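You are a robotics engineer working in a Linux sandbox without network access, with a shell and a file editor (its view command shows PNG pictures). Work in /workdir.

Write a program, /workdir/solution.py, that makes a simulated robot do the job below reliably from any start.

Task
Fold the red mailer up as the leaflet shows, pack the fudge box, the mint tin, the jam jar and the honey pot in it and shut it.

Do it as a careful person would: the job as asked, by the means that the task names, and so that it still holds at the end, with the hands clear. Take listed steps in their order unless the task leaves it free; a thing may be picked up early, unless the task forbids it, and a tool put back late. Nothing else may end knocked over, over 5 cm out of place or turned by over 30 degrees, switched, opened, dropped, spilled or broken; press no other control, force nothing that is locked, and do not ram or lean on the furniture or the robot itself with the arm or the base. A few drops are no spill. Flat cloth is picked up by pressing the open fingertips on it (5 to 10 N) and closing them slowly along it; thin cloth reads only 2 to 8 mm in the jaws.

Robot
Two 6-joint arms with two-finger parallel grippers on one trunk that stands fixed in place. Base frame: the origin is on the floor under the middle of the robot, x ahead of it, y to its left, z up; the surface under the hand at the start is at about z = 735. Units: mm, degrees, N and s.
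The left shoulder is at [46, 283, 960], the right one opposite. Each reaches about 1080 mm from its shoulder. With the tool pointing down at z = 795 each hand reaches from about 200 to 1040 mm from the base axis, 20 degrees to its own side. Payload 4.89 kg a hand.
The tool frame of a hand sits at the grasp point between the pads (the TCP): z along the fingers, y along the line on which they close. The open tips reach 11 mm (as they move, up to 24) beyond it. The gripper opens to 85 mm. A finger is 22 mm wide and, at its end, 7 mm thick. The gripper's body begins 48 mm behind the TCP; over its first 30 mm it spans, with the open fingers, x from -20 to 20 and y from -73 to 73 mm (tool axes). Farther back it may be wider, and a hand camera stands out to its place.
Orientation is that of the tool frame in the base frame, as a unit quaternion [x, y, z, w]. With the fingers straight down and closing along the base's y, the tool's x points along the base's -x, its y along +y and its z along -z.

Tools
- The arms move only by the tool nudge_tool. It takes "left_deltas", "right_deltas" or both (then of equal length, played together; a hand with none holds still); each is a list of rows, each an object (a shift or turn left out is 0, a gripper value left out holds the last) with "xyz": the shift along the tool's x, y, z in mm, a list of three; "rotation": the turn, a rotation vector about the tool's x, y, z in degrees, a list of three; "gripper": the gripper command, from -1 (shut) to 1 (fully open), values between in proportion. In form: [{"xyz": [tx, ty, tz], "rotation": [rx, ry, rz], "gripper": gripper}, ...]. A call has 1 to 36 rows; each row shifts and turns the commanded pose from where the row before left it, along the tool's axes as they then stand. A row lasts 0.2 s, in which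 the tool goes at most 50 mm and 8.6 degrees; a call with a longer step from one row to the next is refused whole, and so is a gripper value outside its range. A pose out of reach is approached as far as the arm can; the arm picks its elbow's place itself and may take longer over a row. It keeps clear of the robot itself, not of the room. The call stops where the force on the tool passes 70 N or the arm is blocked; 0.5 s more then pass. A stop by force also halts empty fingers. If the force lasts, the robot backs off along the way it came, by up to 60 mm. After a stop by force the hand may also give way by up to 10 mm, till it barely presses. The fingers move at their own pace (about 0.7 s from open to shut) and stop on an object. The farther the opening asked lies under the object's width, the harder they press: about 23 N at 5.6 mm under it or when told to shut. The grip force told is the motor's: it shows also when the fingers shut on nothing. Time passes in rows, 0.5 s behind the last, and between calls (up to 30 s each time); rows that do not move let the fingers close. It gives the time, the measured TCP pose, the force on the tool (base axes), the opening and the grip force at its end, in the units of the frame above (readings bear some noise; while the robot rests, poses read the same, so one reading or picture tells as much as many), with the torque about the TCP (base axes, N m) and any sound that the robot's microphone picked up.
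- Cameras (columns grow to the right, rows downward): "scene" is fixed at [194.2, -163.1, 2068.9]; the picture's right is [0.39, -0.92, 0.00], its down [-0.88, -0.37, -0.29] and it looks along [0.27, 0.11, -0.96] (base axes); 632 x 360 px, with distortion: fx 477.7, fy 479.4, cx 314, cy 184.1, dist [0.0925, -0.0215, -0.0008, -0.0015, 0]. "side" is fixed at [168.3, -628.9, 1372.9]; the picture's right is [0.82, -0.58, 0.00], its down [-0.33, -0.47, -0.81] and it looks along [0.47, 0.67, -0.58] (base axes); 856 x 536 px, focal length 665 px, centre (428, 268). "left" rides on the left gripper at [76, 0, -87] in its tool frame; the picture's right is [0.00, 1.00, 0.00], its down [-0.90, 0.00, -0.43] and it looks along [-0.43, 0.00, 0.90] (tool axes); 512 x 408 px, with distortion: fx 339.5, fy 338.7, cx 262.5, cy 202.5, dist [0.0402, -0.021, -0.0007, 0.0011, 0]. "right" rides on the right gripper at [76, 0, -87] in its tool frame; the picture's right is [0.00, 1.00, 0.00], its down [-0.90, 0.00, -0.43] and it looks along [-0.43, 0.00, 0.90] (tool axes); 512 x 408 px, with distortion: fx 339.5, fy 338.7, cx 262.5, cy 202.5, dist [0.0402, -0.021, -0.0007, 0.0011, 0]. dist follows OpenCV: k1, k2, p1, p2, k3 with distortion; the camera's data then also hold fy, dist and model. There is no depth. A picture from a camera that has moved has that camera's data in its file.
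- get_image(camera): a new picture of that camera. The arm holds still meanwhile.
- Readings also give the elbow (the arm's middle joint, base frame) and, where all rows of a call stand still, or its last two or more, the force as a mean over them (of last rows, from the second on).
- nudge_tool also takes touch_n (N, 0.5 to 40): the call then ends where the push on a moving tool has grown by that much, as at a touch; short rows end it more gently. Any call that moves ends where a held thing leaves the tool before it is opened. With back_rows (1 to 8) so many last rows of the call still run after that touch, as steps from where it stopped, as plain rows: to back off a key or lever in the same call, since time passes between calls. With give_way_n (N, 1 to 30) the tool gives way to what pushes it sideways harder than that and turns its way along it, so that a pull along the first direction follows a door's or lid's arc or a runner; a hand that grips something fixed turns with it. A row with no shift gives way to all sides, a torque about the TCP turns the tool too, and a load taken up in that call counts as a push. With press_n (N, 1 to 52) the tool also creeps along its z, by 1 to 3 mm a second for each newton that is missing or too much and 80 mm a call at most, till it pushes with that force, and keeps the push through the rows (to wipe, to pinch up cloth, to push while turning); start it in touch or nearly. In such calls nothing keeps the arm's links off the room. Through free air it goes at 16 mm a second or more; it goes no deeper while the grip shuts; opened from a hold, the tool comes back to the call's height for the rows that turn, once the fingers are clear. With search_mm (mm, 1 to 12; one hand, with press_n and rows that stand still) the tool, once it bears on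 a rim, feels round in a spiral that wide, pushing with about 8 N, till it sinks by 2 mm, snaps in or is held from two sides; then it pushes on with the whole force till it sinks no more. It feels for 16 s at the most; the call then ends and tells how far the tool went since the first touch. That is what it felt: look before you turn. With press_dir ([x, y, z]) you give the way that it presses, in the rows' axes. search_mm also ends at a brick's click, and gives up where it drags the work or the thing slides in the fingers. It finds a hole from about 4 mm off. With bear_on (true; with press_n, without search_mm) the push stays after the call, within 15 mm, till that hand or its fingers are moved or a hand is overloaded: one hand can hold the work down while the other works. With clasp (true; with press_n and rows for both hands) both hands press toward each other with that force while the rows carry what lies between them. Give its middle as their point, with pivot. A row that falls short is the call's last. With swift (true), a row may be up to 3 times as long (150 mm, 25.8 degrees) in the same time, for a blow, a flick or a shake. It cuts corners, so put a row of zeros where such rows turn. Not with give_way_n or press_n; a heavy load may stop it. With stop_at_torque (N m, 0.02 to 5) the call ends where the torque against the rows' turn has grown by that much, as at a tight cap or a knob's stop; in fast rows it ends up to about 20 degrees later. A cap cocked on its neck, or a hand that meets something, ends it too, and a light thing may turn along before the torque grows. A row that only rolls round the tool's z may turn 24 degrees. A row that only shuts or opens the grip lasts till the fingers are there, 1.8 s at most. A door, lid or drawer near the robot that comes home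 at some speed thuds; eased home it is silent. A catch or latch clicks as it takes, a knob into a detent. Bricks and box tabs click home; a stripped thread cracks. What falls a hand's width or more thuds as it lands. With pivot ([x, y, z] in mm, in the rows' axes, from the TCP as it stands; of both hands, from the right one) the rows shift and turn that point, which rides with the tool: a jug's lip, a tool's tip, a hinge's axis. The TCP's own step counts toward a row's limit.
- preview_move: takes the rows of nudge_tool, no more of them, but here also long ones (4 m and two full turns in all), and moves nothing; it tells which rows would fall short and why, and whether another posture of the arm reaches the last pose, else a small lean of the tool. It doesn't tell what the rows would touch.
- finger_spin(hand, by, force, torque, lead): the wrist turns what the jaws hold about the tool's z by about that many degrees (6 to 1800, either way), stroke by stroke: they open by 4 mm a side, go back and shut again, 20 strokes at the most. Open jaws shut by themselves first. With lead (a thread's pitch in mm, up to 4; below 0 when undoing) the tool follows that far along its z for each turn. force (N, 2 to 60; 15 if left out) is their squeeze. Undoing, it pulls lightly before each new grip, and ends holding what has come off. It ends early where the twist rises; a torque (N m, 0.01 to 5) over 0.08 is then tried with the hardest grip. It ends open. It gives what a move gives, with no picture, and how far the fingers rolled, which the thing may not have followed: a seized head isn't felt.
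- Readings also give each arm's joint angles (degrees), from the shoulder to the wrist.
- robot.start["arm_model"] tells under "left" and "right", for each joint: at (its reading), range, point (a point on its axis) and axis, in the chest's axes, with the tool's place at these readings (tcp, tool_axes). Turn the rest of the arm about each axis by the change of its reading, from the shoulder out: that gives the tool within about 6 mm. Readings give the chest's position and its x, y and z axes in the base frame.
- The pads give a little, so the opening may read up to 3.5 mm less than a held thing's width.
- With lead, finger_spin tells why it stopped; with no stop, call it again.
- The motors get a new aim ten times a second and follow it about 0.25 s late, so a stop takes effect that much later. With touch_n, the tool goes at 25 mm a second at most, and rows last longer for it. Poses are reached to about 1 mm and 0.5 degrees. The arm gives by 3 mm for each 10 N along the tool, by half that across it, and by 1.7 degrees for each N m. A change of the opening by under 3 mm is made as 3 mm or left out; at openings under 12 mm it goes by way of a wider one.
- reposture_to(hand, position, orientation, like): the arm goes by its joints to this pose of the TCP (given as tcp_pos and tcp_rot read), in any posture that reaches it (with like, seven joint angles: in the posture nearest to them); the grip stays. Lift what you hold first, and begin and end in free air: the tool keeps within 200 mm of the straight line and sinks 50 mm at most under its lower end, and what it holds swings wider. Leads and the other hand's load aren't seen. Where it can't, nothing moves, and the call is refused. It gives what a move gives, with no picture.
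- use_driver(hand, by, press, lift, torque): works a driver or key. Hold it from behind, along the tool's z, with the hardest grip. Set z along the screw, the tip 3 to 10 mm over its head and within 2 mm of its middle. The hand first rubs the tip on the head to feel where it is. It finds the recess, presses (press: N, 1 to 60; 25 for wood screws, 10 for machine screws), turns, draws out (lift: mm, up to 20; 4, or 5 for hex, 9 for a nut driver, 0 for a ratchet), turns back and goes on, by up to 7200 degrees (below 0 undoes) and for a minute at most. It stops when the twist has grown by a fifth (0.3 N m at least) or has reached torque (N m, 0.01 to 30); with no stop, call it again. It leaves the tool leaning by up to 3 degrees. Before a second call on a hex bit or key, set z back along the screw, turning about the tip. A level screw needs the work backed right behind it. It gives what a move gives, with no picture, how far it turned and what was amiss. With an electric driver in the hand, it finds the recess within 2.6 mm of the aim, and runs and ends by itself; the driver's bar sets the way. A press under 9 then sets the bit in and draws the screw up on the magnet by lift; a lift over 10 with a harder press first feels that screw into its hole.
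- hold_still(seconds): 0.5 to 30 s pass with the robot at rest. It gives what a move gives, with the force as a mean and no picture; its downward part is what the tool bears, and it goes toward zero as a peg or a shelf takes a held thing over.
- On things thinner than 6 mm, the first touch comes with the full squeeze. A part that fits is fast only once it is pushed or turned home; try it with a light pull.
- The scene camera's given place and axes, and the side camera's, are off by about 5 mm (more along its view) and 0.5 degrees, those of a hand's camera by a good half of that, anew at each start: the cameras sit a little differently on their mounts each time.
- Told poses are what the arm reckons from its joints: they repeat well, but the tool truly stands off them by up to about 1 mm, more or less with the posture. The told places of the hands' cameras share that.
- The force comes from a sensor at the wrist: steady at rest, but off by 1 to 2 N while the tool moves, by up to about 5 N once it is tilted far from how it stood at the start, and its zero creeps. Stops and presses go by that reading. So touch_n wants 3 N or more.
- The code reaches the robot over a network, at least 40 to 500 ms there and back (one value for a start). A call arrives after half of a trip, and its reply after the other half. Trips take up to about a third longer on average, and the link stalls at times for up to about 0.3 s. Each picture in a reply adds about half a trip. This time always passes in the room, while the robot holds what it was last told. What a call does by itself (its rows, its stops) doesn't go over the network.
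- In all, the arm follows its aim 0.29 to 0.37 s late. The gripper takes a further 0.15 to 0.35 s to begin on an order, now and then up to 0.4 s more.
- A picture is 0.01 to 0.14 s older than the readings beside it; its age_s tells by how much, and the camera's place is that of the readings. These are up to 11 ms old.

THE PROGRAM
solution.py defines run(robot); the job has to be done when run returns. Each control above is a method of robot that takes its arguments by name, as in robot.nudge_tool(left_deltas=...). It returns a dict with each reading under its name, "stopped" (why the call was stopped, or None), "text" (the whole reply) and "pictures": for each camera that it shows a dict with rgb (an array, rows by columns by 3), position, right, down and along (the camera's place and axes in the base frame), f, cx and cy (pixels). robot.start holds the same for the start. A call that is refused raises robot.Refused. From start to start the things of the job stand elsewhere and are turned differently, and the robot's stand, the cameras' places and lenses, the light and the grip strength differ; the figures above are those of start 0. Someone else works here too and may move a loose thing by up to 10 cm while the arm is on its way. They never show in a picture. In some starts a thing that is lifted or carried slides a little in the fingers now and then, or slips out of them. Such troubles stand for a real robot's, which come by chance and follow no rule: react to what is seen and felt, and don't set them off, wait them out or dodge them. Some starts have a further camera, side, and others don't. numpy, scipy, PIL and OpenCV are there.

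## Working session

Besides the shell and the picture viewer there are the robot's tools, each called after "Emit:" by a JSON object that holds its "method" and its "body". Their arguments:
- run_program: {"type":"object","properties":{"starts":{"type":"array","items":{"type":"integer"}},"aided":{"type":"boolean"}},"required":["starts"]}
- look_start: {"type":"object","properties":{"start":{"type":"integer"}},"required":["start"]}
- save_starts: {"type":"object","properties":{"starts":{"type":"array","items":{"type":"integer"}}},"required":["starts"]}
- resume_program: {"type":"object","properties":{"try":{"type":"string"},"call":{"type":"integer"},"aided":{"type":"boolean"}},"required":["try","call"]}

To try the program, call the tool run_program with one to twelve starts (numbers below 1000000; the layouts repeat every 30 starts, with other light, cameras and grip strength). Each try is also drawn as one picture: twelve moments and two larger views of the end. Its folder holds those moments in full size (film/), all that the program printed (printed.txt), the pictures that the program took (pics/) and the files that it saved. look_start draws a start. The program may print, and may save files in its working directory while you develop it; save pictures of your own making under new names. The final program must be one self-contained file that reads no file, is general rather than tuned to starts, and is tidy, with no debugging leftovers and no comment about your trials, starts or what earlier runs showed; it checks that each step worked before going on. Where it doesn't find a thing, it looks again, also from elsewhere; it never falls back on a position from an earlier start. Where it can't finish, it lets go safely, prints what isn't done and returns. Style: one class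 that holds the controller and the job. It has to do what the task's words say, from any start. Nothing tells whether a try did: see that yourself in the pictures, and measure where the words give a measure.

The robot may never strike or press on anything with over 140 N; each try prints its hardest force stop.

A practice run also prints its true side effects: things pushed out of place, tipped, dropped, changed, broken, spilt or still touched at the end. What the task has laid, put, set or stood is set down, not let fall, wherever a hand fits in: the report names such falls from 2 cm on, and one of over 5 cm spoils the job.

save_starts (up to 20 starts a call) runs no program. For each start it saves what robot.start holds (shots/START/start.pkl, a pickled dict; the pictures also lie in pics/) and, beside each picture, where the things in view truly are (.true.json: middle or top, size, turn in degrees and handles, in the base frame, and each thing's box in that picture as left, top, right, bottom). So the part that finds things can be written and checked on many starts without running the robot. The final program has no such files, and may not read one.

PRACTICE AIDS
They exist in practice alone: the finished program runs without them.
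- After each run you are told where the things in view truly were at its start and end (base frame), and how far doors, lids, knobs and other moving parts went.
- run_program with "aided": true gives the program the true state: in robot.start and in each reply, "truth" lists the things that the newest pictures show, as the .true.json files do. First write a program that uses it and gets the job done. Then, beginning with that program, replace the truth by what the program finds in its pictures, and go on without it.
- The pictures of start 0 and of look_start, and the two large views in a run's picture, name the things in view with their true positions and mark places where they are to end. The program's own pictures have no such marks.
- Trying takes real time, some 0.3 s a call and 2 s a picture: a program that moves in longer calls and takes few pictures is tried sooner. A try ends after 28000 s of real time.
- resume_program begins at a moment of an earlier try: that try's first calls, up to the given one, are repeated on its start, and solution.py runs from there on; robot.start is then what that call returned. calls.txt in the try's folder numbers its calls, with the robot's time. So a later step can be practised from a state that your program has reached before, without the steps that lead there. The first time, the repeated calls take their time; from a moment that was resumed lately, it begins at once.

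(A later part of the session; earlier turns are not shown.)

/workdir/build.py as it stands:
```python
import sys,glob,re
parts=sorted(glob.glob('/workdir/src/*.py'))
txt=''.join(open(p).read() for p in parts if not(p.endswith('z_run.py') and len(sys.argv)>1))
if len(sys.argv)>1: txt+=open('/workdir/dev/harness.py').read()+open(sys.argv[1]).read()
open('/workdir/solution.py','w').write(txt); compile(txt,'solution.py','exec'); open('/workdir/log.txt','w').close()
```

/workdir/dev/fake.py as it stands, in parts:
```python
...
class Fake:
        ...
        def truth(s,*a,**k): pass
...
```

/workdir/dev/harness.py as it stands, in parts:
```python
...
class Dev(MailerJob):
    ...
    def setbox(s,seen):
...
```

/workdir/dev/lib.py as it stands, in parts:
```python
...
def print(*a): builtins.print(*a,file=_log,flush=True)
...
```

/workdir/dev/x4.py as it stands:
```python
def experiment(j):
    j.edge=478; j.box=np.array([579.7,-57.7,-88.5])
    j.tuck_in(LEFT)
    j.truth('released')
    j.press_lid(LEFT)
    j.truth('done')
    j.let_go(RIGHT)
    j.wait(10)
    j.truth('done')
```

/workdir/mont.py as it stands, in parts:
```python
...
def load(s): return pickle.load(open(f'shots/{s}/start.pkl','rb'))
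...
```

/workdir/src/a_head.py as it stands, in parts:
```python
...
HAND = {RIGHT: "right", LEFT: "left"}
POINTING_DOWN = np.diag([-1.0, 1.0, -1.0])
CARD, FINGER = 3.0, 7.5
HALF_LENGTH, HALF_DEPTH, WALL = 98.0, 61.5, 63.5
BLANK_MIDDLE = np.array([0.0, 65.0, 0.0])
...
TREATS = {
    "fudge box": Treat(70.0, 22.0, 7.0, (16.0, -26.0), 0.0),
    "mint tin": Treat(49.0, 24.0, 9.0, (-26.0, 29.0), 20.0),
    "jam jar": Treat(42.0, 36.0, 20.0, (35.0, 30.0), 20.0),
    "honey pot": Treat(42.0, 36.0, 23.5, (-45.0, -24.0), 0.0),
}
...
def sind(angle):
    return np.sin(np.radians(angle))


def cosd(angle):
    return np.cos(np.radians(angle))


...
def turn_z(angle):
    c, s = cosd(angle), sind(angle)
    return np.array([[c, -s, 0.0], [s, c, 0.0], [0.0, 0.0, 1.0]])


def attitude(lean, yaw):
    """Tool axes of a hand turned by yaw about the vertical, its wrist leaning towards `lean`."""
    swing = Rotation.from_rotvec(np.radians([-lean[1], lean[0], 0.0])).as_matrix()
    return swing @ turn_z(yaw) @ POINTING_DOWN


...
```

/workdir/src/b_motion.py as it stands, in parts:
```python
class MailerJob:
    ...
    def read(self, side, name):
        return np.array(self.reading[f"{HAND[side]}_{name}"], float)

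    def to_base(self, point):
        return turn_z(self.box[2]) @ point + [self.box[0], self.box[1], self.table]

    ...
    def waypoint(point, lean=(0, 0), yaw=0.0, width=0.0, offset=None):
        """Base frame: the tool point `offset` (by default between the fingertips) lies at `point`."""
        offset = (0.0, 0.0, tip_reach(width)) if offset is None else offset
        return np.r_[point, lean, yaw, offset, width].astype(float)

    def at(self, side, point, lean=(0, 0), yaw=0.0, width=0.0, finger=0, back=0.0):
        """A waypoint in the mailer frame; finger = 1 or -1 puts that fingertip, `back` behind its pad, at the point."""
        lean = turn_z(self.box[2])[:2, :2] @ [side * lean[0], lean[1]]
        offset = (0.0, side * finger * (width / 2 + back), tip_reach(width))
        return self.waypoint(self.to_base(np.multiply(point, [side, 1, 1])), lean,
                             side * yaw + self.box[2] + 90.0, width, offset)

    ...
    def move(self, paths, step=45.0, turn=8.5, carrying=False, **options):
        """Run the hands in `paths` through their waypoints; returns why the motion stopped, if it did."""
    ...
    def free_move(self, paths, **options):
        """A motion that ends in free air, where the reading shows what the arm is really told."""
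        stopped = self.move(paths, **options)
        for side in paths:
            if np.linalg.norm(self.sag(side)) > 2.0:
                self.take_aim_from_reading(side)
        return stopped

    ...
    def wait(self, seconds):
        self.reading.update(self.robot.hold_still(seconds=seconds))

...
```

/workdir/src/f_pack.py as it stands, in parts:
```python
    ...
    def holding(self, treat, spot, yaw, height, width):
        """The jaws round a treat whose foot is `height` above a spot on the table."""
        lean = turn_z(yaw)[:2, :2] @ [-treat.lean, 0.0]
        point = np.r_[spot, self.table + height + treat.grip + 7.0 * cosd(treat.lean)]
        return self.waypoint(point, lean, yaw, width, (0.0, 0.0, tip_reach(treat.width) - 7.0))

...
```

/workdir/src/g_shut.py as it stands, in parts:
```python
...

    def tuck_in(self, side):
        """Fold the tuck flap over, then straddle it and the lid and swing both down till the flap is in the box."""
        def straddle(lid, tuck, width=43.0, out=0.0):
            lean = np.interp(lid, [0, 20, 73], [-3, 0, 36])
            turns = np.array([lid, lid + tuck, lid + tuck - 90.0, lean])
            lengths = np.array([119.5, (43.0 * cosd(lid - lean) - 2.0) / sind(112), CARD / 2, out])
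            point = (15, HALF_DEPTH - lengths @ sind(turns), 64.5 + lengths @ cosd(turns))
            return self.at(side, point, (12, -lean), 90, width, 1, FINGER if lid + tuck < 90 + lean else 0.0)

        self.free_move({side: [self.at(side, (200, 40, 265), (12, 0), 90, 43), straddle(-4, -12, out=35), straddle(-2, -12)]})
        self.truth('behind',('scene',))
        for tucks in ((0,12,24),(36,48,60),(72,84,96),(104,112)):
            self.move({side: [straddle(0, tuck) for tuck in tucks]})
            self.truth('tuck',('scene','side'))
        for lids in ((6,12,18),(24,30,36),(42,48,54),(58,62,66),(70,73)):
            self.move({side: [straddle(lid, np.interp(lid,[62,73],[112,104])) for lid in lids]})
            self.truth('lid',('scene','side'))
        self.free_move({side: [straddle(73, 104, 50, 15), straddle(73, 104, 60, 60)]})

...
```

Emit:
{"method": "resume_program", "body": {"try": "054_start23", "call": 295, "aided": true}}

```text
start 23: the program ran to its end; ended at 572 s after 44 calls; force stops 0; side effects: none; picture: runs/056_start23/film.png
truly, at the start (base frame, mm): red mailer middle [612.0, -38.0, 736.0], turned -102.0 degrees; fudge box middle [820.0, -294.0, 746.0], turned 84.0 degrees; red mailer inside top [616.0, -39.0, 738.0], turned -102.0 degrees; mint tin middle [570.0, -405.0, 747.0], turned -159.0 degrees; jam jar middle [611.0, 277.0, 753.0], turned 24.0 degrees; honey pot middle [839.0, 176.0, 753.0], turned 43.0 degrees; red mailer left inner wall middle [653.0, 157.0, 736.0], turned to 0.0 degrees (shut 90.0, open 0.0); red mailer left wall top middle [646.0, 123.0, 736.0], turned to 0.0 degrees (shut 90.0, open 0.0); red mailer left front ear middle [548.0, 101.0, 736.0], turned to -0.0 degrees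 (shut 90.0, open 0.0); red mailer left outer wall middle [639.0, 89.0, 736.0], turned to 0.0 degrees (shut 90.0, open 0.0); red mailer right inner wall middle [570.0, -233.0, 736.0], turned to 0.0 degrees (shut 90.0, open 0.0); red mailer right wall top middle [577.0, -199.0, 736.0], turned to 0.0 degrees (shut 90.0, open 0.0); red mailer right outer wall middle [584.0, -165.0, 736.0], turned to 0.0 degrees (shut 90.0, open 0.0); red mailer left back ear middle [727.0, 63.0, 736.0], turned to 0.0 degrees (shut 90.0, open 0.0); red mailer right back ear middle [676.0, -177.0, 736.0], turned to 0.0 degrees (shut 90.0, open 0.0); red mailer right front ear middle [496.0, -138.0, 736.0], turned to -0.0 degrees (shut 90.0, open 0.0)
truly, at the end (base frame, mm): red mailer middle [580.0, -57.0, 736.0], turned -89.0 degrees; fudge box middle [554.0, -74.0, 749.0], turned 92.0 degrees; red mailer inside top [584.0, -57.0, 738.0], turned -89.0 degrees; mint tin middle [610.0, -31.0, 750.0], turned -158.0 degrees; jam jar middle [609.0, -92.0, 756.0], turned 26.0 degrees; honey pot middle [555.0, -12.0, 756.0], turned 44.0 degrees; red mailer right lid wing middle [579.0, -143.0, 814.0], turned to 91.9 degrees (shut 90.0, open 0.0); red mailer right wall top middle [582.0, -152.0, 800.0], turned to 86.7 degrees (shut 90.0, open 0.0); red mailer left lid wing middle [575.0, 30.0, 814.0], turned to 90.4 degrees (shut 90.0, open 0.0); red mailer left wall top middle [578.0, 38.0, 799.0], turned to 92.5 degrees (shut 90.0, open 0.0); red mailer right outer wall middle [582.0, -156.0, 768.0], turned to 89.6 degrees (shut 90.0, open 0.0); red mailer right inner wall middle [582.0, -149.0, 769.0], turned to 92.7 degrees (shut 90.0, open 0.0); red mailer right front ear middle [548.0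, -153.0, 767.0], turned to 90.0 degrees (shut 90.0, open 0.0); red mailer left outer wall middle [578.0, 41.0, 768.0], turned to 89.6 degrees (shut 90.0, open 0.0); red mailer left front ear middle [544.0, 37.0, 767.0], turned to 89.7 degrees (shut 90.0, open 0.0); red mailer left inner wall middle [578.0, 34.0, 768.0], turned to 86.9 degrees (shut 90.0, open 0.0)
truly, parts that move: red mailer left inner wall turns from 90 (shut) to 0 (open) degrees: 0 at the start, 0 to 86.9 on the way, 86.9 at the end; red mailer left wall top turns from 90 (shut) to 0 (open) degrees: 0 at the start, 0 to 92.6 on the way, 92.5 at the end; red mailer left front ear turns from 90 (shut) to 0 (open) degrees: -0 at the start, -0 to 89.8 on the way, 89.7 at the end; red mailer left outer wall turns from 90 (shut) to 0 (open) degrees: 0 at the start, 0 to 89.6 on the way, 89.6 at the end; red mailer right inner wall turns from 90 (shut) to 0 (open) degrees: 0 at the start, 0 to 92.7 on the way, 92.7 at the end; red mailer right wall top turns from 90 (shut) to 0 (open) degrees: 0 at the start, 0 to 86.9 on the way, 86.7 at the end; red mailer right outer wall turns from 90 (shut) to 0 (open) degrees: 0 at the start, 0 to 90.4 on the way, 89.6 at the end; red mailer left back ear turns from 90 (shut) to 0 (open) degrees: 0 at the start, 0 to 0 on the way, 0 at the end
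```

```bash
cd /workdir && cat log.txt
```

```text
----------- 10:51:02
t523.6 L tip[15. 106.9 224.9] e[0.2 0. -0.1] F[-1.5 0.5 -0.5] w42.8 
== behind [580.0, -58.0, 736.0] -89.0 tilt 0 BW=89 FW=90 lW=90 rFE=90 rI=92 rW=92 rO=90 rT=87 TUCK=4
t525.3 L tip[15.2 74.6 223.3] e[0.4 0.6 -0.2] F[-0.7 0.8 -0.6] w42.8 
== tuck [580.0, -58.0, 736.0] -89.0 tilt 0 BW=91 FW=90 lW=90 LID=5 rFE=90 rI=92 rW=92 rO=90 rT=87 TUCK=5
t527.1 L tip[14.9 53.3 205.9] e[0. 0.2 0. ] F[-1.3 2.2 0.3] w42.8 
== tuck [580.0, -58.0, 736.0] -89.0 tilt 0 BW=91 FW=90 lW=90 LID=12 rFE=90 rI=92 rW=92 rO=90 rT=87 TUCK=12
t528.9 L tip[15.5 39.1 179.6] e[0.6 0.2 -0.1] F[-1.1 1.6 1.1] w42.8 
== tuck [580.0, -58.0, 736.0] -89.0 tilt 0 BW=91 FW=90 lW=90 LID=22 rFE=90 rI=92 rW=92 rO=90 rT=87 TUCK=13
t530.4 L tip[15.1 42. 168.2] e[0.2 0.4 0.5] F[-1.1 1.5 1.3] w42.8 
== tuck [580.0, -58.0, 736.0] -89.0 tilt 0 BW=91 FW=90 lW=90 LID=24 rFE=90 rI=92 rW=92 rO=90 rT=87 TUCK=7
t532.2 L tip[15.2 14.4 152.2] e[0.2 1.3 -0. ] F[-1.5 2.7 0.8] w42.8 
== lid [580.0, -58.0, 736.0] -89.0 tilt 0 FW=90 lW=90 lT=92 LID=40 rFE=90 rI=92 rW=92 rO=90 rT=87 TUCK=6
t533.9 L tip[16.4 -8.8 132.5] e[1. 1.2 0.3] F[-0.3 1.3 0.8] w42.8 
== lid [580.0, -58.0, 736.0] -89.0 tilt 0 FW=90 lW=90 lT=92 LID=57 rFE=90 rI=92 rW=92 rO=90 rT=87 TUCK=6
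t535.7 L tip[16.4 -25.2 107. ] e[0.5 0.7 0.1] F[-0.  1.3 2. ] w42.8 
== lid [580.0, -58.0, 736.0] -89.0 tilt 0 FW=90 lW=90 lT=92 LID=74 rFE=90 rI=92 rW=92 rO=90 rT=87 TUCK=6
t537.5 L tip[17.1 -33.3 88.3] e[0.9 0.5 -0.1] F[-0.1 1.8 1. ] w42.8 
== lid [580.0, -58.0, 736.0] -89.0 tilt 0 FW=90 lW=90 lT=92 LID=85 rFE=90 rI=92 rW=92 rO=90 rT=87 TUCK=6
t539.0 L tip[16.7 -39.5 78.9] e[0.3 -0.7 1.6] F[-1.1 -1.3 5.2] w43.7 
== lid [580.0, -58.0, 736.0] -89.0 tilt 0 FW=90 lFE=90 lT=92 LID=88 rFE=90 rI=92 rW=92 rO=90 rT=87
t541.2 L tip[17.8 -66.5 130.3] e[0.8 0.5 -0.5] F[0.1 1.4 0.3] w60.5 
== released [580.0, -58.0, 736.0] -89.0 tilt 0 FW=90 lW=90 lT=92 LID=73 rFE=90 rI=92 rW=92 rO=90 rT=87 TUCK=3
t545.6 L tip[10.4 -41.2 110.3] e[0.4 0.6 0.2] F[-1.2 0.7 0.3] w60.5 
t547.9 L tip[12.3 -40.6 68.9] e[2. 1.2 5.6] F[4. -0.5 13.4] w61.7 
== pressed [580.0, -57.0, 736.0] -89.0 tilt 0 FW=90 lW=90 lT=92 LID=88 rFE=90 rI=93 rW=92 rO=90 rT=87
t557.9 L tip[210.2 -9.3 150.1] e[0.2 0.6 0.1] F[-1.9 0.7 -0.7] w40.3 
== done [580.0, -57.0, 736.0] -89.0 tilt 0 BW=91 FW=90 lW=90 LID=55 rFE=90 rI=93 rW=92 rO=90 rT=87
t561.4 R tip[208.1 -12.1 138.7] e[-2.4 -2.2 -11.3] F[-0.4 0.2 0.3] w40.3 
== done [580.0, -57.0, 736.0] -89.0 tilt 0 lFE=90 lI=87 lW=90 lO=90 lT=92 rFE=90 rI=93 rW=92 rO=90 rT=87
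real 88
```

```bash
cd /workdir && python3 - <<'E'
s=open('src/g_shut.py').read()
a=s.index('    def tuck_in(')
s=s[:a]+'''    def crease_tuck(self, side):
        """Pinch the tuck flap from above and bend it over, the lid leaning back to make room."""
        def pinch(lid, tuck, width=0.0, out=0.0):
            turns, lengths = np.array([lid, lid + tuck]), np.array([119.5, 22.0 + out])
            point = (35, HALF_DEPTH - lengths @ sind(turns), 64.5 + lengths @ cosd(turns))
            return np.r_[self.at(side, point, (0, -lid - tuck), 90)[:9], width]

        self.free_move({side: [self.at(side, (190, 30, 265), (0, 0), 90, 80), pinch(0, 3, 80, 50), pinch(0, 3, 80)]})
        self.move({side: [pinch(0, 3)] * 2})
        self.truth('pinched',('scene',))
        self.move({side: [pinch(-0.28 * tuck, tuck) for tuck in range(12, 101, 8)]}, carrying=True)
        self.wait(3.0)
        self.truth('creased')
        self.move({side: [pinch(-28 + 4.5 * k, 100 - 5 * k) for k in range(1, 9)]}, carrying=True)
        self.free_move({side: [pinch(2, 58, 40)] * 4 + [pinch(2, 58, 40, 50), pinch(-4, 30, 40, 80)]})
        self.truth('released')

'''+s[a:]
a=s.index("        self.free_move({side: [self.at(side, (200, 40, 265)");b=s.index("        for lids in")
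s=s[:a]+'''        self.free_move({side: [straddle(0, 50, out=45), straddle(0, 50, out=15)]})
        self.truth('behind',('scene',))
        for tucks in ((50,60),(72,84),(96,104,112)):
            self.move({side: [straddle(0, tuck) for tuck in tucks]})
            self.truth('tuck',('scene','side'))
'''+s[b:]
open('src/g_shut.py','w').write(s)
E
sed -i 's/    j.tuck_in(LEFT)/    j.crease_tuck(LEFT); j.tuck_in(LEFT)/' dev/x4.py
python3 build.py dev/x4.py;python3 dev/fake.py "j.box=np.array([580,-58,-89.]);j.crease_tuck(LEFT);j.tuck_in(LEFT);j.press_lid(LEFT)" 478
```

```text
edge 478.0
  robot time 47
```

Emit:
{"method": "resume_program", "body": {"try": "054_start23", "call": 295, "aided": true}}

```text
start 23: the program ran to its end; ended at 588 s after 52 calls; force stops 0; side effects: none; picture: runs/057_start23/film.png
truly, at the start (base frame, mm): red mailer middle [612.0, -38.0, 736.0], turned -102.0 degrees; fudge box middle [820.0, -294.0, 746.0], turned 84.0 degrees; red mailer inside top [616.0, -39.0, 738.0], turned -102.0 degrees; mint tin middle [570.0, -405.0, 747.0], turned -159.0 degrees; jam jar middle [611.0, 277.0, 753.0], turned 24.0 degrees; honey pot middle [839.0, 176.0, 753.0], turned 43.0 degrees; red mailer left inner wall middle [653.0, 157.0, 736.0], turned to 0.0 degrees (shut 90.0, open 0.0); red mailer left wall top middle [646.0, 123.0, 736.0], turned to 0.0 degrees (shut 90.0, open 0.0); red mailer left front ear middle [548.0, 101.0, 736.0], turned to -0.0 degrees (shut 90.0, open 0.0); red mailer left outer wall middle [639.0, 89.0, 736.0], turned to 0.0 degrees (shut 90.0, open 0.0); red mailer right inner wall middle [570.0, -233.0, 736.0], turned to 0.0 degrees (shut 90.0, open 0.0); red mailer right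 wall top middle [577.0, -199.0, 736.0], turned to 0.0 degrees (shut 90.0, open 0.0); red mailer right outer wall middle [584.0, -165.0, 736.0], turned to 0.0 degrees (shut 90.0, open 0.0); red mailer left back ear middle [727.0, 63.0, 736.0], turned to 0.0 degrees (shut 90.0, open 0.0); red mailer right back ear middle [676.0, -177.0, 736.0], turned to 0.0 degrees (shut 90.0, open 0.0); red mailer right front ear middle [496.0, -138.0, 736.0], turned to -0.0 degrees (shut 90.0, open 0.0)
truly, at the end (base frame, mm): red mailer middle [581.0, -57.0, 736.0], turned -89.0 degrees; fudge box middle [555.0, -74.0, 749.0], turned 91.0 degrees; red mailer inside top [585.0, -57.0, 738.0], turned -89.0 degrees; mint tin middle [611.0, -31.0, 750.0], turned -158.0 degrees; jam jar middle [610.0, -92.0, 756.0], turned 25.0 degrees; honey pot middle [556.0, -12.0, 756.0], turned 44.0 degrees; red mailer right wall top middle [583.0, -152.0, 800.0], turned to 86.4 degrees (shut 90.0, open 0.0); red mailer left wall top middle [580.0, 38.0, 799.0], turned to 92.2 degrees (shut 90.0, open 0.0); red mailer right outer wall middle [583.0, -155.0, 768.0], turned to 89.6 degrees (shut 90.0, open 0.0); red mailer right inner wall middle [582.0, -148.0, 769.0], turned to 93.0 degrees (shut 90.0, open 0.0); red mailer right front ear middle [548.0, -152.0, 767.0], turned to 89.8 degrees (shut 90.0, open 0.0); red mailer right lid wing middle [583.0, -143.0, 774.0], turned to 91.9 degrees (shut 90.0, open 0.0); red mailer left outer wall middle [580.0, 42.0, 768.0], turned to 89.6 degrees (shut 90.0, open 0.0); red mailer left lid wing middle [581.0, 30.0, 774.0], turned to 90.4 degrees (shut 90.0, open 0.0); red mailer left inner wall middle [580.0, 35.0, 768.0], turned to 87.1 degrees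 (shut 90.0, open 0.0); red mailer lid middle [582.0, -57.0, 797.0], turned to 91.3 degrees (shut 90.0, open 0.0)
truly, parts that move: red mailer left inner wall turns from 90 (shut) to 0 (open) degrees: 0 at the start, 0 to 87.1 on the way, 87.1 at the end; red mailer left wall top turns from 90 (shut) to 0 (open) degrees: 0 at the start, 0 to 92.6 on the way, 92.2 at the end; red mailer left front ear turns from 90 (shut) to 0 (open) degrees: -0 at the start, -0 to 89.5 on the way, 89.5 at the end; red mailer left outer wall turns from 90 (shut) to 0 (open) degrees: 0 at the start, 0 to 89.6 on the way, 89.6 at the end; red mailer right inner wall turns from 90 (shut) to 0 (open) degrees: 0 at the start, 0 to 93 on the way, 93 at the end; red mailer right wall top turns from 90 (shut) to 0 (open) degrees: 0 at the start, 0 to 86.9 on the way, 86.4 at the end; red mailer right outer wall turns from 90 (shut) to 0 (open) degrees: 0 at the start, 0 to 90.4 on the way, 89.6 at the end; red mailer left back ear turns from 90 (shut) to 0 (open) degrees: 0 at the start, 0 to 0 on the way, 0 at the end
```

```bash
cd /workdir && cat log.txt
```

```text
----------- 10:54:56
t523.1 L tip[34.3 59.7 216.8] e[-0.7 -0.2 -0.4] F[-0.4 0.4 0.1] w80.0 
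t525.3 L tip[34.8 60.1 206. ] e[-0.2 -0.4 0.1] F[-0.3 -0.2 -0.2] w2.8 
== pinched [580.0, -58.0, 737.0] -89.0 tilt 0 BW=90 FW=90 lW=90 rFE=90 rI=92 rW=92 rO=90 rT=87 TUCK=3
t528.6 L tip[35.  95.5 179.9] e[0.3 -1.4 3. ] F[1.7 -1.2 4.8] w3.1 
== creased [581.0, -57.0, 736.0] -89.0 tilt 0 BW=85 FW=90 lW=90 LID=-19 rFE=90 rI=92 rW=92 rO=90 rT=87 TUCK=97
t535.0 L tip[35.6 24.7 191.3] e[0.7 0. 0. ] F[3. 2.1 2.3] w3.1 
t537.7 L tip[35.1 24.3 276.7] e[0.1 -0.2 -0.2] F[-0.9 0.5 1. ] w40.0 
== released [581.0, -57.0, 736.0] -89.0 tilt 0 BW=91 FW=90 lW=90 rFE=90 rI=92 rW=92 rO=90 rT=87 TUCK=55
t540.7 L tip[14.4 58.5 227.3] e[-0.5 -0.  0.4] F[-0.6 0.8 -0.4] w42.8 
== behind [581.0, -57.0, 736.0] -89.0 tilt 0 BW=91 FW=90 lW=90 rFE=90 rI=92 rW=92 rO=90 rT=87 TUCK=54
t542.1 L tip[14.3 53.1 205.8] e[-0.6 -0.  0. ] F[-1.1 1.2 -0.2] w42.8 
== tuck [581.0, -57.0, 736.0] -89.0 tilt 0 BW=91 FW=90 lW=90 rFE=90 rI=93 rW=92 rO=90 rT=87 TUCK=54
t543.7 L tip[14.4 46.8 189.1] e[-0.5 0.1 0.5] F[-0.7 0.1 2.2] w43.1 
== tuck [581.0, -57.0, 736.0] -89.0 tilt 0 BW=91 FW=90 lW=90 LID=3 rFE=90 rI=93 rW=92 rO=90 rT=87 TUCK=79
t545.4 L tip[14.6 41.7 169.8] e[-0.3 0.2 2.1] F[-1. -0.3 4.1] w43.1 
== tuck [581.0, -57.0, 736.0] -89.0 tilt 0 BW=91 FW=90 lW=90 LID=6 rFE=90 rI=93 rW=92 rO=90 rT=87 TUCK=110
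t547.2 L tip[14.6 13.3 153.7] e[-0.4 0.3 1.4] F[-0.3 -0.  3. ] w43.1 
== lid [581.0, -57.0, 736.0] -89.0 tilt 0 FW=90 lW=90 lT=92 LID=20 rFE=90 rI=93 rW=92 rO=90 rT=87 TUCK=110
t549.0 L tip[15.5 -9.7 133.8] e[-0.  0.3 1.4] F[-1.  0.6 2.9] w44.0 
== lid [581.0, -57.0, 736.0] -89.0 tilt 0 FW=90 lW=90 lT=92 LID=34 rFE=90 rI=93 rW=92 rO=90 rT=87 TUCK=110
t550.8 L tip[15.6 -26.2 109.5] e[-0.3 -0.4 2.4] F[-1.1 -1.8 5.4] w44.0 
== lid [581.0, -57.0, 736.0] -89.0 tilt 0 FW=90 lW=90 lT=92 LID=51 rFE=90 rI=93 rW=92 rO=90 rT=87 TUCK=109
t552.5 L tip[16.1 -33.4 89.7] e[-0.1 0.4 1. ] F[-1.8 -1.7 3.2] w44.3 
== lid [581.0, -57.0, 736.0] -89.0 tilt 0 FW=90 lW=90 lT=92 LID=64 rFE=90 rI=93 rW=92 rO=90 rT=87 TUCK=108
t554.0 L tip[16.1 -37.5 80.3] e[-0.3 1.2 2.8] F[-2.3 3.  7. ] w44.0 
== lid [581.0, -57.0, 736.0] -89.0 tilt 0 FW=90 lW=90 lT=92 LID=70 rFE=90 rI=93 rW=92 rO=90 rT=87 TUCK=105
t556.3 L tip[17.1 -66.8 130.8] e[0.1 0.3 -0.1] F[-0.3 0.8 0.4] w60.5 
== released [581.0, -57.0, 736.0] -89.0 tilt 0 FW=90 lW=90 lT=92 LID=70 rFE=90 rI=93 rW=92 rO=90 rT=87 TUCK=103
t560.7 L tip[9.4 -40.9 110.1] e[-0.7 1. -0. ] F[-0.5 0.5 0.9] w60.5 
t563.0 L tip[9.8 -40.9 65.7] e[-0.4 1.  2.6] F[0.5 0.4 5. ] w60.8 
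== pressed [581.0, -57.0, 736.0] -89.0 tilt 0 FW=90 lFE=90 lW=90 lT=92 LID=91 rFE=90 rI=93 rW=92 rO=90 rT=87
t572.8 L tip[209.6 -9.8 150.4] e[-0.3 0.1 0.3] F[-1.  0.2 -0.6] w40.3 
== done [581.0, -57.0, 736.0] -89.0 tilt 0 BW=91 FW=90 lO=90 lT=92 LID=91 rFE=90 rI=93 rW=92 rO=90 rT=87
t576.4 R tip[208.6 -12.1 137.6] e[-2.  -2.3 -12.3] F[-0.6 0.  0.1] w40.0 
== done [581.0, -57.0, 736.0] -89.0 tilt 0 lFE=90 lI=87 lW=90 lO=90 lT=92 rFE=90 rI=93 rW=92 rO=90 rT=86
real 109
```

View /workdir/runs/057_start23/film.png

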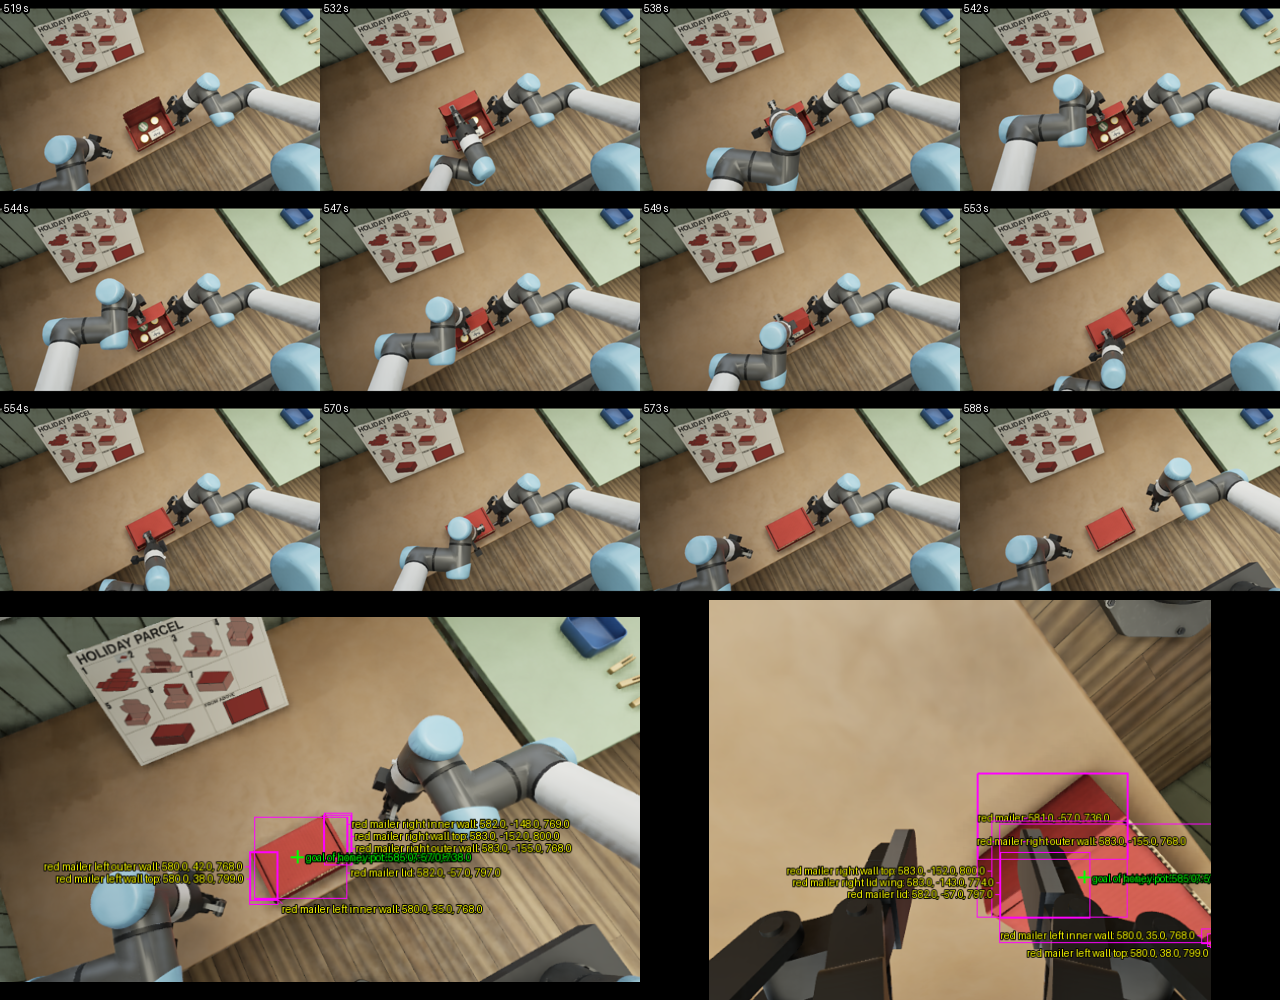

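```bash
cd /workdir && cp -r src src_v1 && python3 - <<'E'
import cv2,glob,numpy as np
ims=[]
for s in range(0,30,2):
    f=glob.glob(f'shots/{s}/pics/*scene.png')[0]; im=cv2.imread(f); print(s,im.shape,end='; ')
    im=cv2.resize(im,(520,296),interpolation=cv2.INTER_AREA); cv2.putText(im,str(s),(4,18),0,.6,(0,255,255),2); ims.append(im)
cv2.imwrite('v0.png',np.vstack([np.hstack(ims[i:i+3]) for i in range(0,15,3)]))
E
```

```text
0 (360, 632, 3); 2 (360, 632, 3); 4 (360, 632, 3); 6 (360, 632, 3); 8 (360, 632, 3); 10 (360, 632, 3); 12 (360, 632, 3); 14 (360, 632, 3); 16 (360, 632, 3); 18 (360, 632, 3); 20 (360, 632, 3); 22 (360, 632, 3); 24 (360, 632, 3); 26 (360, 632, 3); 28 (360, 632, 3); 
```

View /workdir/v0.png

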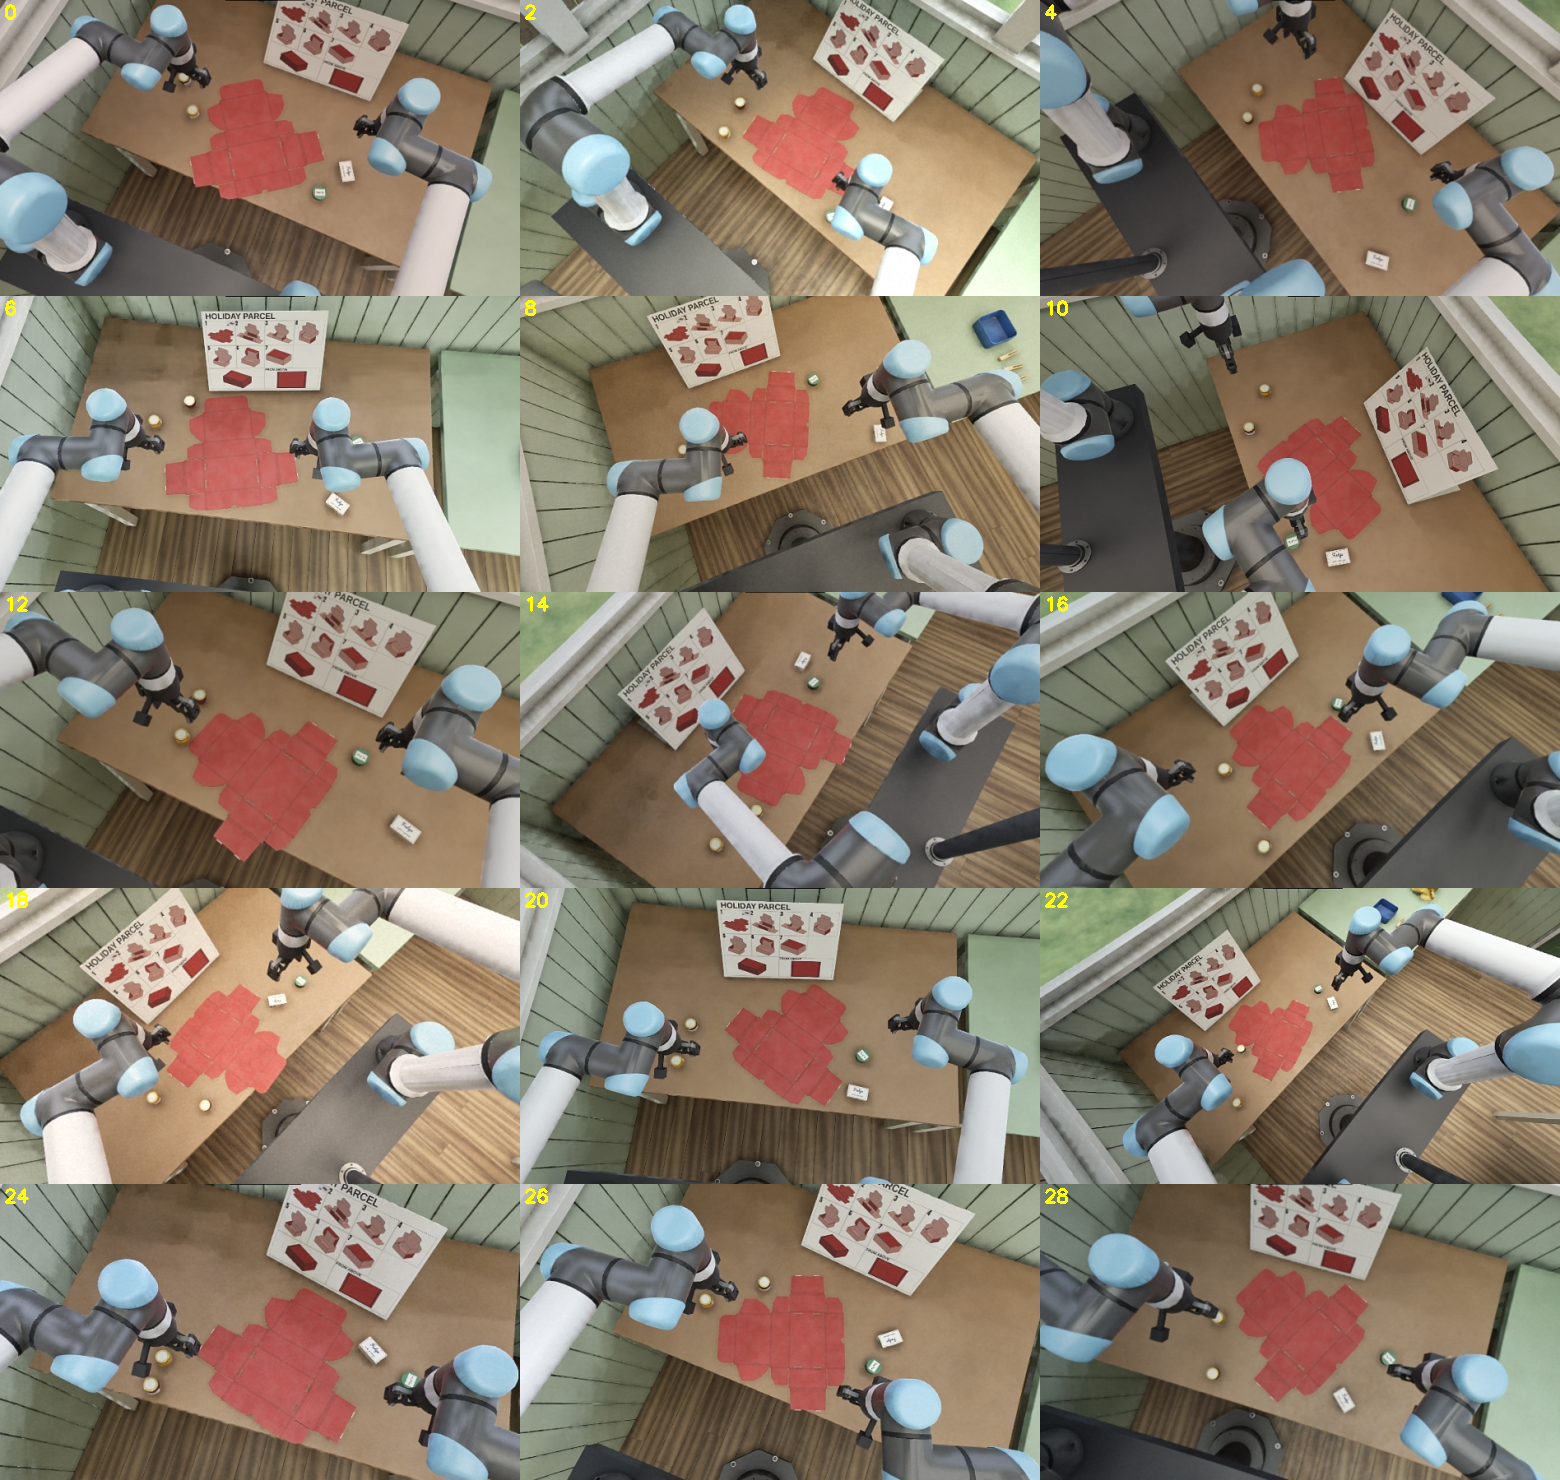

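```bash
cd /workdir && cat > src/d_look.py <<'E'

    # ---------------------------------------------------------------- looking

    def looking(self, target, yaw, tilt, distance):
        """A hand whose camera sees a base-frame target from `distance`, `tilt` off the vertical, clear of its fingers."""
        lean = turn_z(yaw)[:2, :2] @ [SIGHT - tilt, 0.0]
        offset = HAND_CAMERA + distance * np.array([-sind(SIGHT), 0.0, cosd(SIGHT)])
        return self.waypoint(target - attitude(lean, yaw) @ offset, lean, yaw, 85, (0, 0, 0))
E
sed -i 's/^CARD, FINGER = 3.0, 7.5/HAND_CAMERA, SIGHT = np.array([76.0, 0.0, -87.0]), 17.0\nCARD, FINGER = 3.0, 7.5/' src/a_head.py
cat > dev/x5.py <<'E'
def experiment(j):
    j.verbose=False; meta=[]
    def snap(tag,*cams):
        for c in cams:
            try: r=j.robot.get_image(camera=c)
            except j.robot.Refused: continue
            meta.append((tag,c,r['pictures'][c]))
            for t in r.get('truth',[]): j.things[t['name']]=t
    T=lambda x,y,z=735.:np.array([x,y,z])
    j.free_move({s:[j.looking(T(720,-s*340),0,20,520)] for s in HAND}); snap('far','left','right')
    j.free_move({s:[j.looking(T(480,-s*380),0,10,520)] for s in HAND}); snap('near','left','right','scene','side')
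    j.setbox(j.things); mid=j.to_base(BLANK_MIDDLE)
    for s in HAND:
        for yaw,tilt,dist,off in ((90,35,430,0),(130,16,330,60),(20,25,400,0),(-50,16,260,110)):
            j.free_move({s:[j.looking(mid+[0,-s*off,0],s*yaw,tilt,dist)]}); snap('cal',HAND[s])
        for name in TREATS:
            c=j.things.get(name,{}).get('centre')
            if c is not None and c[1]*s<0:
                j.free_move({s:[j.looking(T(*c[:2],750),0,17,230)]}); snap(name,HAND[s])
                j.free_move({s:[j.holding(TREATS[name],c[:2],0,55,85)]}); snap(name+' hover',HAND[s])
                j.free_move({s:[j.holding(TREATS[name],c[:2],0,130,85)]})
        j.free_move({s:[j.looking(T(480,-s*380),0,10,520)]})
    pickle.dump(dict(meta=meta,things=j.things,box=j.box),open('data.pkl','wb'))
E
python3 build.py dev/x5.py; python3 - <<'E'
import json,glob
for s in range(30):
    t=json.load(open(glob.glob(f'/workdir/shots/{s}/pics/*scene*.true.json')[0]))
    m=[x for x in t if x['name']=='red mailer'][0]
    print(s,m['centre'],m['yaw'],m['foot_top_z'],[x['centre'][:2] for x in t if 'mailer' not in x['name']])
E
```

```text
Traceback (most recent call last):
  File "<stdin>", line 4, in <module>
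TypeError: string indices must be integers, not 'str'
```

Emit:
{"method": "run_program", "body": {"starts": [2,4,12,18], "aided": true}}

```text
start 2: the program ran to its end; ended at 49 s after 46 calls; force stops 0; side effects: none; picture: runs/058_start2/film.png
truly, at the start (base frame, mm): red mailer middle [613.0, 68.0, 736.0], turned -81.0 degrees; fudge box middle [650.0, -288.0, 746.0], turned 8.0 degrees; red mailer inside top [617.0, 69.0, 738.0], turned -81.0 degrees; mint tin middle [505.0, -169.0, 747.0], turned -34.0 degrees; jam jar middle [618.0, 381.0, 753.0], turned 127.0 degrees; honey pot middle [487.0, 344.0, 753.0], turned 47.0 degrees; red mailer right front ear middle [542.0, -67.0, 736.0], turned to -0.0 degrees (shut 90.0, open 0.0); red mailer right inner wall middle [644.0, -129.0, 736.0], turned to 0.0 degrees (shut 90.0, open 0.0); red mailer right wall top middle [639.0, -95.0, 736.0], turned to 0.0 degrees (shut 90.0, open 0.0); red mailer left inner wall middle [583.0, 265.0, 736.0], turned to 0.0 degrees (shut 90.0, open 0.0); red mailer right outer wall middle [634.0, -60.0, 736.0], turned to 0.0 degrees (shut 90.0, open 0.0); red mailer left wall top middle [588.0, 231.0, 736.0], turned to 0.0 degrees (shut 90.0, open 0.0); red mailer left outer wall middle [593.0, 197.0, 736.0], turned to 0.0 degrees (shut 90.0, open 0.0); red mailer left back ear middle [685.0, 203.0, 736.0], turned to 0.0 degrees (shut 90.0, open 0.0); red mailer left front ear middle [504.0, 175.0, 736.0], turned to -0.0 degrees (shut 90.0, open 0.0); red mailer front wall middle [522.0, 54.0, 736.0], turned to 0.0 degrees (shut 90.0, open 0.0)
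truly, at the end (base frame, mm): red mailer middle [613.0, 68.0, 736.0], turned -81.0 degrees; fudge box middle [650.0, -288.0, 746.0], turned 8.0 degrees; red mailer inside top [617.0, 69.0, 738.0], turned -81.0 degrees; mint tin middle [505.0, -169.0, 747.0], turned -34.0 degrees; jam jar middle [618.0, 381.0, 753.0], turned 127.0 degrees; honey pot middle [487.0, 344.0, 753.0], turned 47.0 degrees; red mailer left inner wall middle [583.0, 265.0, 736.0], turned to 0.0 degrees (shut 90.0, open 0.0)
truly, parts that move: red mailer right front ear turns from 90 (shut) to 0 (open) degrees: -0 at the start, -0 to -0 on the way, -0 at the end; red mailer right inner wall turns from 90 (shut) to 0 (open) degrees: 0 at the start, 0 to 0 on the way, 0 at the end; red mailer right wall top turns from 90 (shut) to 0 (open) degrees: 0 at the start, 0 to 0 on the way, 0 at the end; red mailer left inner wall turns from 90 (shut) to 0 (open) degrees: 0 at the start, 0 to 0 on the way, 0 at the end; red mailer right outer wall turns from 90 (shut) to 0 (open) degrees: 0 at the start, 0 to 0 on the way, 0 at the end; red mailer left wall top turns from 90 (shut) to 0 (open) degrees: 0 at the start, 0 to 0 on the way, 0 at the end; red mailer left outer wall turns from 90 (shut) to 0 (open) degrees: 0 at the start, 0 to 0 on the way, 0 at the end; red mailer left back ear turns from 90 (shut) to 0 (open) degrees: 0 at the start, 0 to 0 on the way, 0 at the end

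start 4: the program ran to its end; ended at 61 s after 46 calls; force stops 0; side effects: none; picture: runs/058_start4/film.png
truly, at the start (base frame, mm): red mailer middle [673.0, -16.0, 736.0], turned 59.0 degrees; fudge box middle [474.0, -446.0, 746.0], turned -54.0 degrees; red mailer inside top [670.0, -14.0, 738.0], turned 59.0 degrees; mint tin middle [690.0, -382.0, 747.0], turned 31.0 degrees; jam jar middle [433.0, 235.0, 753.0], turned -135.0 degrees; honey pot middle [533.0, 309.0, 753.0], turned -152.0 degrees; red mailer left front ear middle [690.0, -168.0, 736.0], turned to -0.0 degrees (shut 90.0, open 0.0); red mailer right back ear middle [656.0, 136.0, 736.0], turned to 0.0 degrees (shut 90.0, open 0.0); red mailer right lid wing middle [569.0, 173.0, 736.0], turned to 0.0 degrees (shut 90.0, open 0.0); red mailer left inner wall middle [572.0, -188.0, 736.0], turned to 0.0 degrees (shut 90.0, open 0.0); red mailer right wall top middle [757.0, 126.0, 736.0], turned to 0.0 degrees (shut 90.0, open 0.0); red mailer right inner wall middle [774.0, 155.0, 736.0], turned to 0.0 degrees (shut 90.0, open 0.0); red mailer right outer wall middle [739.0, 96.0, 736.0], turned to 0.0 degrees (shut 90.0, open 0.0); red mailer left wall top middle [589.0, -158.0, 736.0], turned to 0.0 degrees (shut 90.0, open 0.0); red mailer back wall middle [593.0, 31.0, 736.0], turned to -0.0 degrees (shut 90.0, open 0.0); red mailer left outer wall middle [607.0, -128.0, 736.0], turned to 0.0 degrees (shut 90.0, open 0.0)
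truly, at the end (base frame, mm): red mailer middle [673.0, -16.0, 736.0], turned 59.0 degrees; fudge box middle [474.0, -446.0, 746.0], turned -54.0 degrees; red mailer inside top [670.0, -14.0, 738.0], turned 59.0 degrees; mint tin middle [690.0, -382.0, 747.0], turned 31.0 degrees; jam jar middle [433.0, 235.0, 753.0], turned -135.0 degrees; honey pot middle [533.0, 309.0, 753.0], turned -152.0 degrees
truly, parts that move: red mailer left front ear turns from 90 (shut) to 0 (open) degrees: -0 at the start, -0 to -0 on the way, -0 at the end; red mailer right back ear turns from 90 (shut) to 0 (open) degrees: 0 at the start, 0 to 0 on the way, 0 at the end; red mailer right lid wing turns from 90 (shut) to 0 (open) degrees: 0 at the start, 0 to 0 on the way, 0 at the end; red mailer left inner wall turns from 90 (shut) to 0 (open) degrees: 0 at the start, 0 to 0 on the way, 0 at the end; red mailer right wall top turns from 90 (shut) to 0 (open) degrees: 0 at the start, 0 to 0 on the way, 0 at the end; red mailer right inner wall turns from 90 (shut) to 0 (open) degrees: 0 at the start, 0 to 0 on the way, 0 at the end; red mailer right outer wall turns from 90 (shut) to 0 (open) degrees: 0 at the start, 0 to 0 on the way, 0 at the end; red mailer left wall top turns from 90 (shut) to 0 (open) degrees: 0 at the start, 0 to 0 on the way, 0 at the end

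start 12: the program ran to its end; ended at 70 s after 46 calls; force stops 0; side effects: none; picture: runs/058_start12/film.png
truly, at the start (base frame, mm): red mailer middle [547.0, -91.0, 736.0], turned -13.0 degrees; fudge box middle [581.0, -454.0, 746.0], turned -105.0 degrees; red mailer inside top [548.0, -87.0, 738.0], turned -13.0 degrees; mint tin middle [729.0, -276.0, 747.0], turned -95.0 degrees; jam jar middle [701.0, 261.0, 753.0], turned -151.0 degrees; honey pot middle [554.0, 241.0, 753.0], turned 88.0 degrees; red mailer tuck flap middle [606.0, 175.0, 736.0], turned to -0.0 degrees (shut 90.0, open 0.0); red mailer left lid wing middle [479.0, 114.0, 736.0], turned to 0.0 degrees (shut 90.0, open 0.0); red mailer lid middle [587.0, 89.0, 736.0], turned to -0.0 degrees (shut 90.0, open 0.0); red mailer right front ear middle [646.0, -207.0, 736.0], turned to -0.0 degrees (shut 90.0, open 0.0); red mailer left back ear middle [447.0, 25.0, 736.0], turned to 0.0 degrees (shut 90.0, open 0.0); red mailer back wall middle [567.0, 0.0, 736.0], turned to -0.0 degrees (shut 90.0, open 0.0); red mailer front wall middle [527.0, -182.0, 736.0], turned to 0.0 degrees (shut 90.0, open 0.0); red mailer right lid wing middle [695.0, 66.0, 736.0], turned to 0.0 degrees (shut 90.0, open 0.0); red mailer right wall top middle [708.0, -127.0, 736.0], turned to 0.0 degrees (shut 90.0, open 0.0); red mailer right outer wall middle [674.0, -119.0, 736.0], turned to 0.0 degrees (shut 90.0, open 0.0)
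truly, at the end (base frame, mm): red mailer middle [547.0, -91.0, 736.0], turned -13.0 degrees; fudge box middle [581.0, -454.0, 746.0], turned -105.0 degrees; red mailer inside top [548.0, -87.0, 738.0], turned -13.0 degrees; mint tin middle [729.0, -276.0, 747.0], turned -95.0 degrees; jam jar middle [701.0, 261.0, 753.0], turned -151.0 degrees; honey pot middle [554.0, 241.0, 753.0], turned 88.0 degrees
truly, parts that move: red mailer tuck flap turns from 90 (shut) to 0 (open) degrees: -0 at the start, -0 to -0 on the way, -0 at the end; red mailer left lid wing turns from 90 (shut) to 0 (open) degrees: 0 at the start, 0 to 0 on the way, 0 at the end; red mailer lid turns from 90 (shut) to 0 (open) degrees: -0 at the start, -0 to -0 on the way, -0 at the end; red mailer right front ear turns from 90 (shut) to 0 (open) degrees: -0 at the start, -0 to -0 on the way, -0 at the end; red mailer left back ear turns from 90 (shut) to 0 (open) degrees: 0 at the start, 0 to 0 on the way, 0 at the end; red mailer back wall turns from 90 (shut) to 0 (open) degrees: -0 at the start, -0 to -0 on the way, -0 at the end; red mailer front wall turns from 90 (shut) to 0 (open) degrees: 0 at the start, 0 to 0 on the way, 0 at the end; red mailer right lid wing turns from 90 (shut) to 0 (open) degrees: 0 at the start, 0 to 0 on the way, 0 at the end

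start 18: the program ran to its end; ended at 61 s after 46 calls; force stops 0; side effects: none; picture: runs/058_start18/film.png
truly, at the start (base frame, mm): red mailer middle [607.0, -13.0, 736.0], turned 99.0 degrees; fudge box middle [530.0, -286.0, 746.0], turned 57.0 degrees; red mailer inside top [604.0, -14.0, 738.0], turned 99.0 degrees; mint tin middle [521.0, -416.0, 747.0], turned 3.0 degrees; jam jar middle [420.0, 199.0, 753.0], turned 166.0 degrees; honey pot middle [573.0, 313.0, 753.0], turned -99.0 degrees; red mailer right inner wall middle [577.0, 184.0, 736.0], turned to 0.0 degrees (shut 90.0, open 0.0); red mailer right wall top middle [582.0, 150.0, 736.0], turned to 0.0 degrees (shut 90.0, open 0.0); red mailer right outer wall middle [588.0, 115.0, 736.0], turned to 0.0 degrees (shut 90.0, open 0.0); red mailer right front ear middle [679.0, 122.0, 736.0], turned to -0.0 degrees (shut 90.0, open 0.0); red mailer right back ear middle [498.0, 94.0, 736.0], turned to 0.0 degrees (shut 90.0, open 0.0); red mailer front wall middle [699.0, 1.0, 736.0], turned to 0.0 degrees (shut 90.0, open 0.0); red mailer right lid wing middle [407.0, 68.0, 736.0], turned to 0.0 degrees (shut 90.0, open 0.0); red mailer back wall middle [515.0, -27.0, 736.0], turned to -0.0 degrees (shut 90.0, open 0.0); red mailer left back ear middle [536.0, -148.0, 736.0], turned to 0.0 degrees (shut 90.0, open 0.0); red mailer left lid wing middle [441.0, -151.0, 736.0], turned to 0.0 degrees (shut 90.0, open 0.0)
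truly, at the end (base frame, mm): red mailer middle [607.0, -13.0, 736.0], turned 99.0 degrees; fudge box middle [530.0, -286.0, 746.0], turned 57.0 degrees; red mailer inside top [604.0, -14.0, 738.0], turned 99.0 degrees; mint tin middle [521.0, -416.0, 747.0], turned 3.0 degrees; jam jar middle [420.0, 199.0, 753.0], turned 166.0 degrees; honey pot middle [573.0, 313.0, 753.0], turned -99.0 degrees
truly, parts that move: red mailer right inner wall turns from 90 (shut) to 0 (open) degrees: 0 at the start, 0 to 0 on the way, 0 at the end; red mailer right wall top turns from 90 (shut) to 0 (open) degrees: 0 at the start, 0 to 0 on the way, 0 at the end; red mailer right outer wall turns from 90 (shut) to 0 (open) degrees: 0 at the start, 0 to 0 on the way, 0 at the end; red mailer right front ear turns from 90 (shut) to 0 (open) degrees: -0 at the start, -0 to -0 on the way, -0 at the end; red mailer right back ear turns from 90 (shut) to 0 (open) degrees: 0 at the start, 0 to 0 on the way, 0 at the end; red mailer front wall turns from 90 (shut) to 0 (open) degrees: 0 at the start, 0 to 0 on the way, 0 at the end; red mailer right lid wing turns from 90 (shut) to 0 (open) degrees: 0 at the start, 0 to 0 on the way, 0 at the end; red mailer back wall turns from 90 (shut) to 0 (open) degrees: -0 at the start, -0 to -0 on the way, -0 at the end
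```

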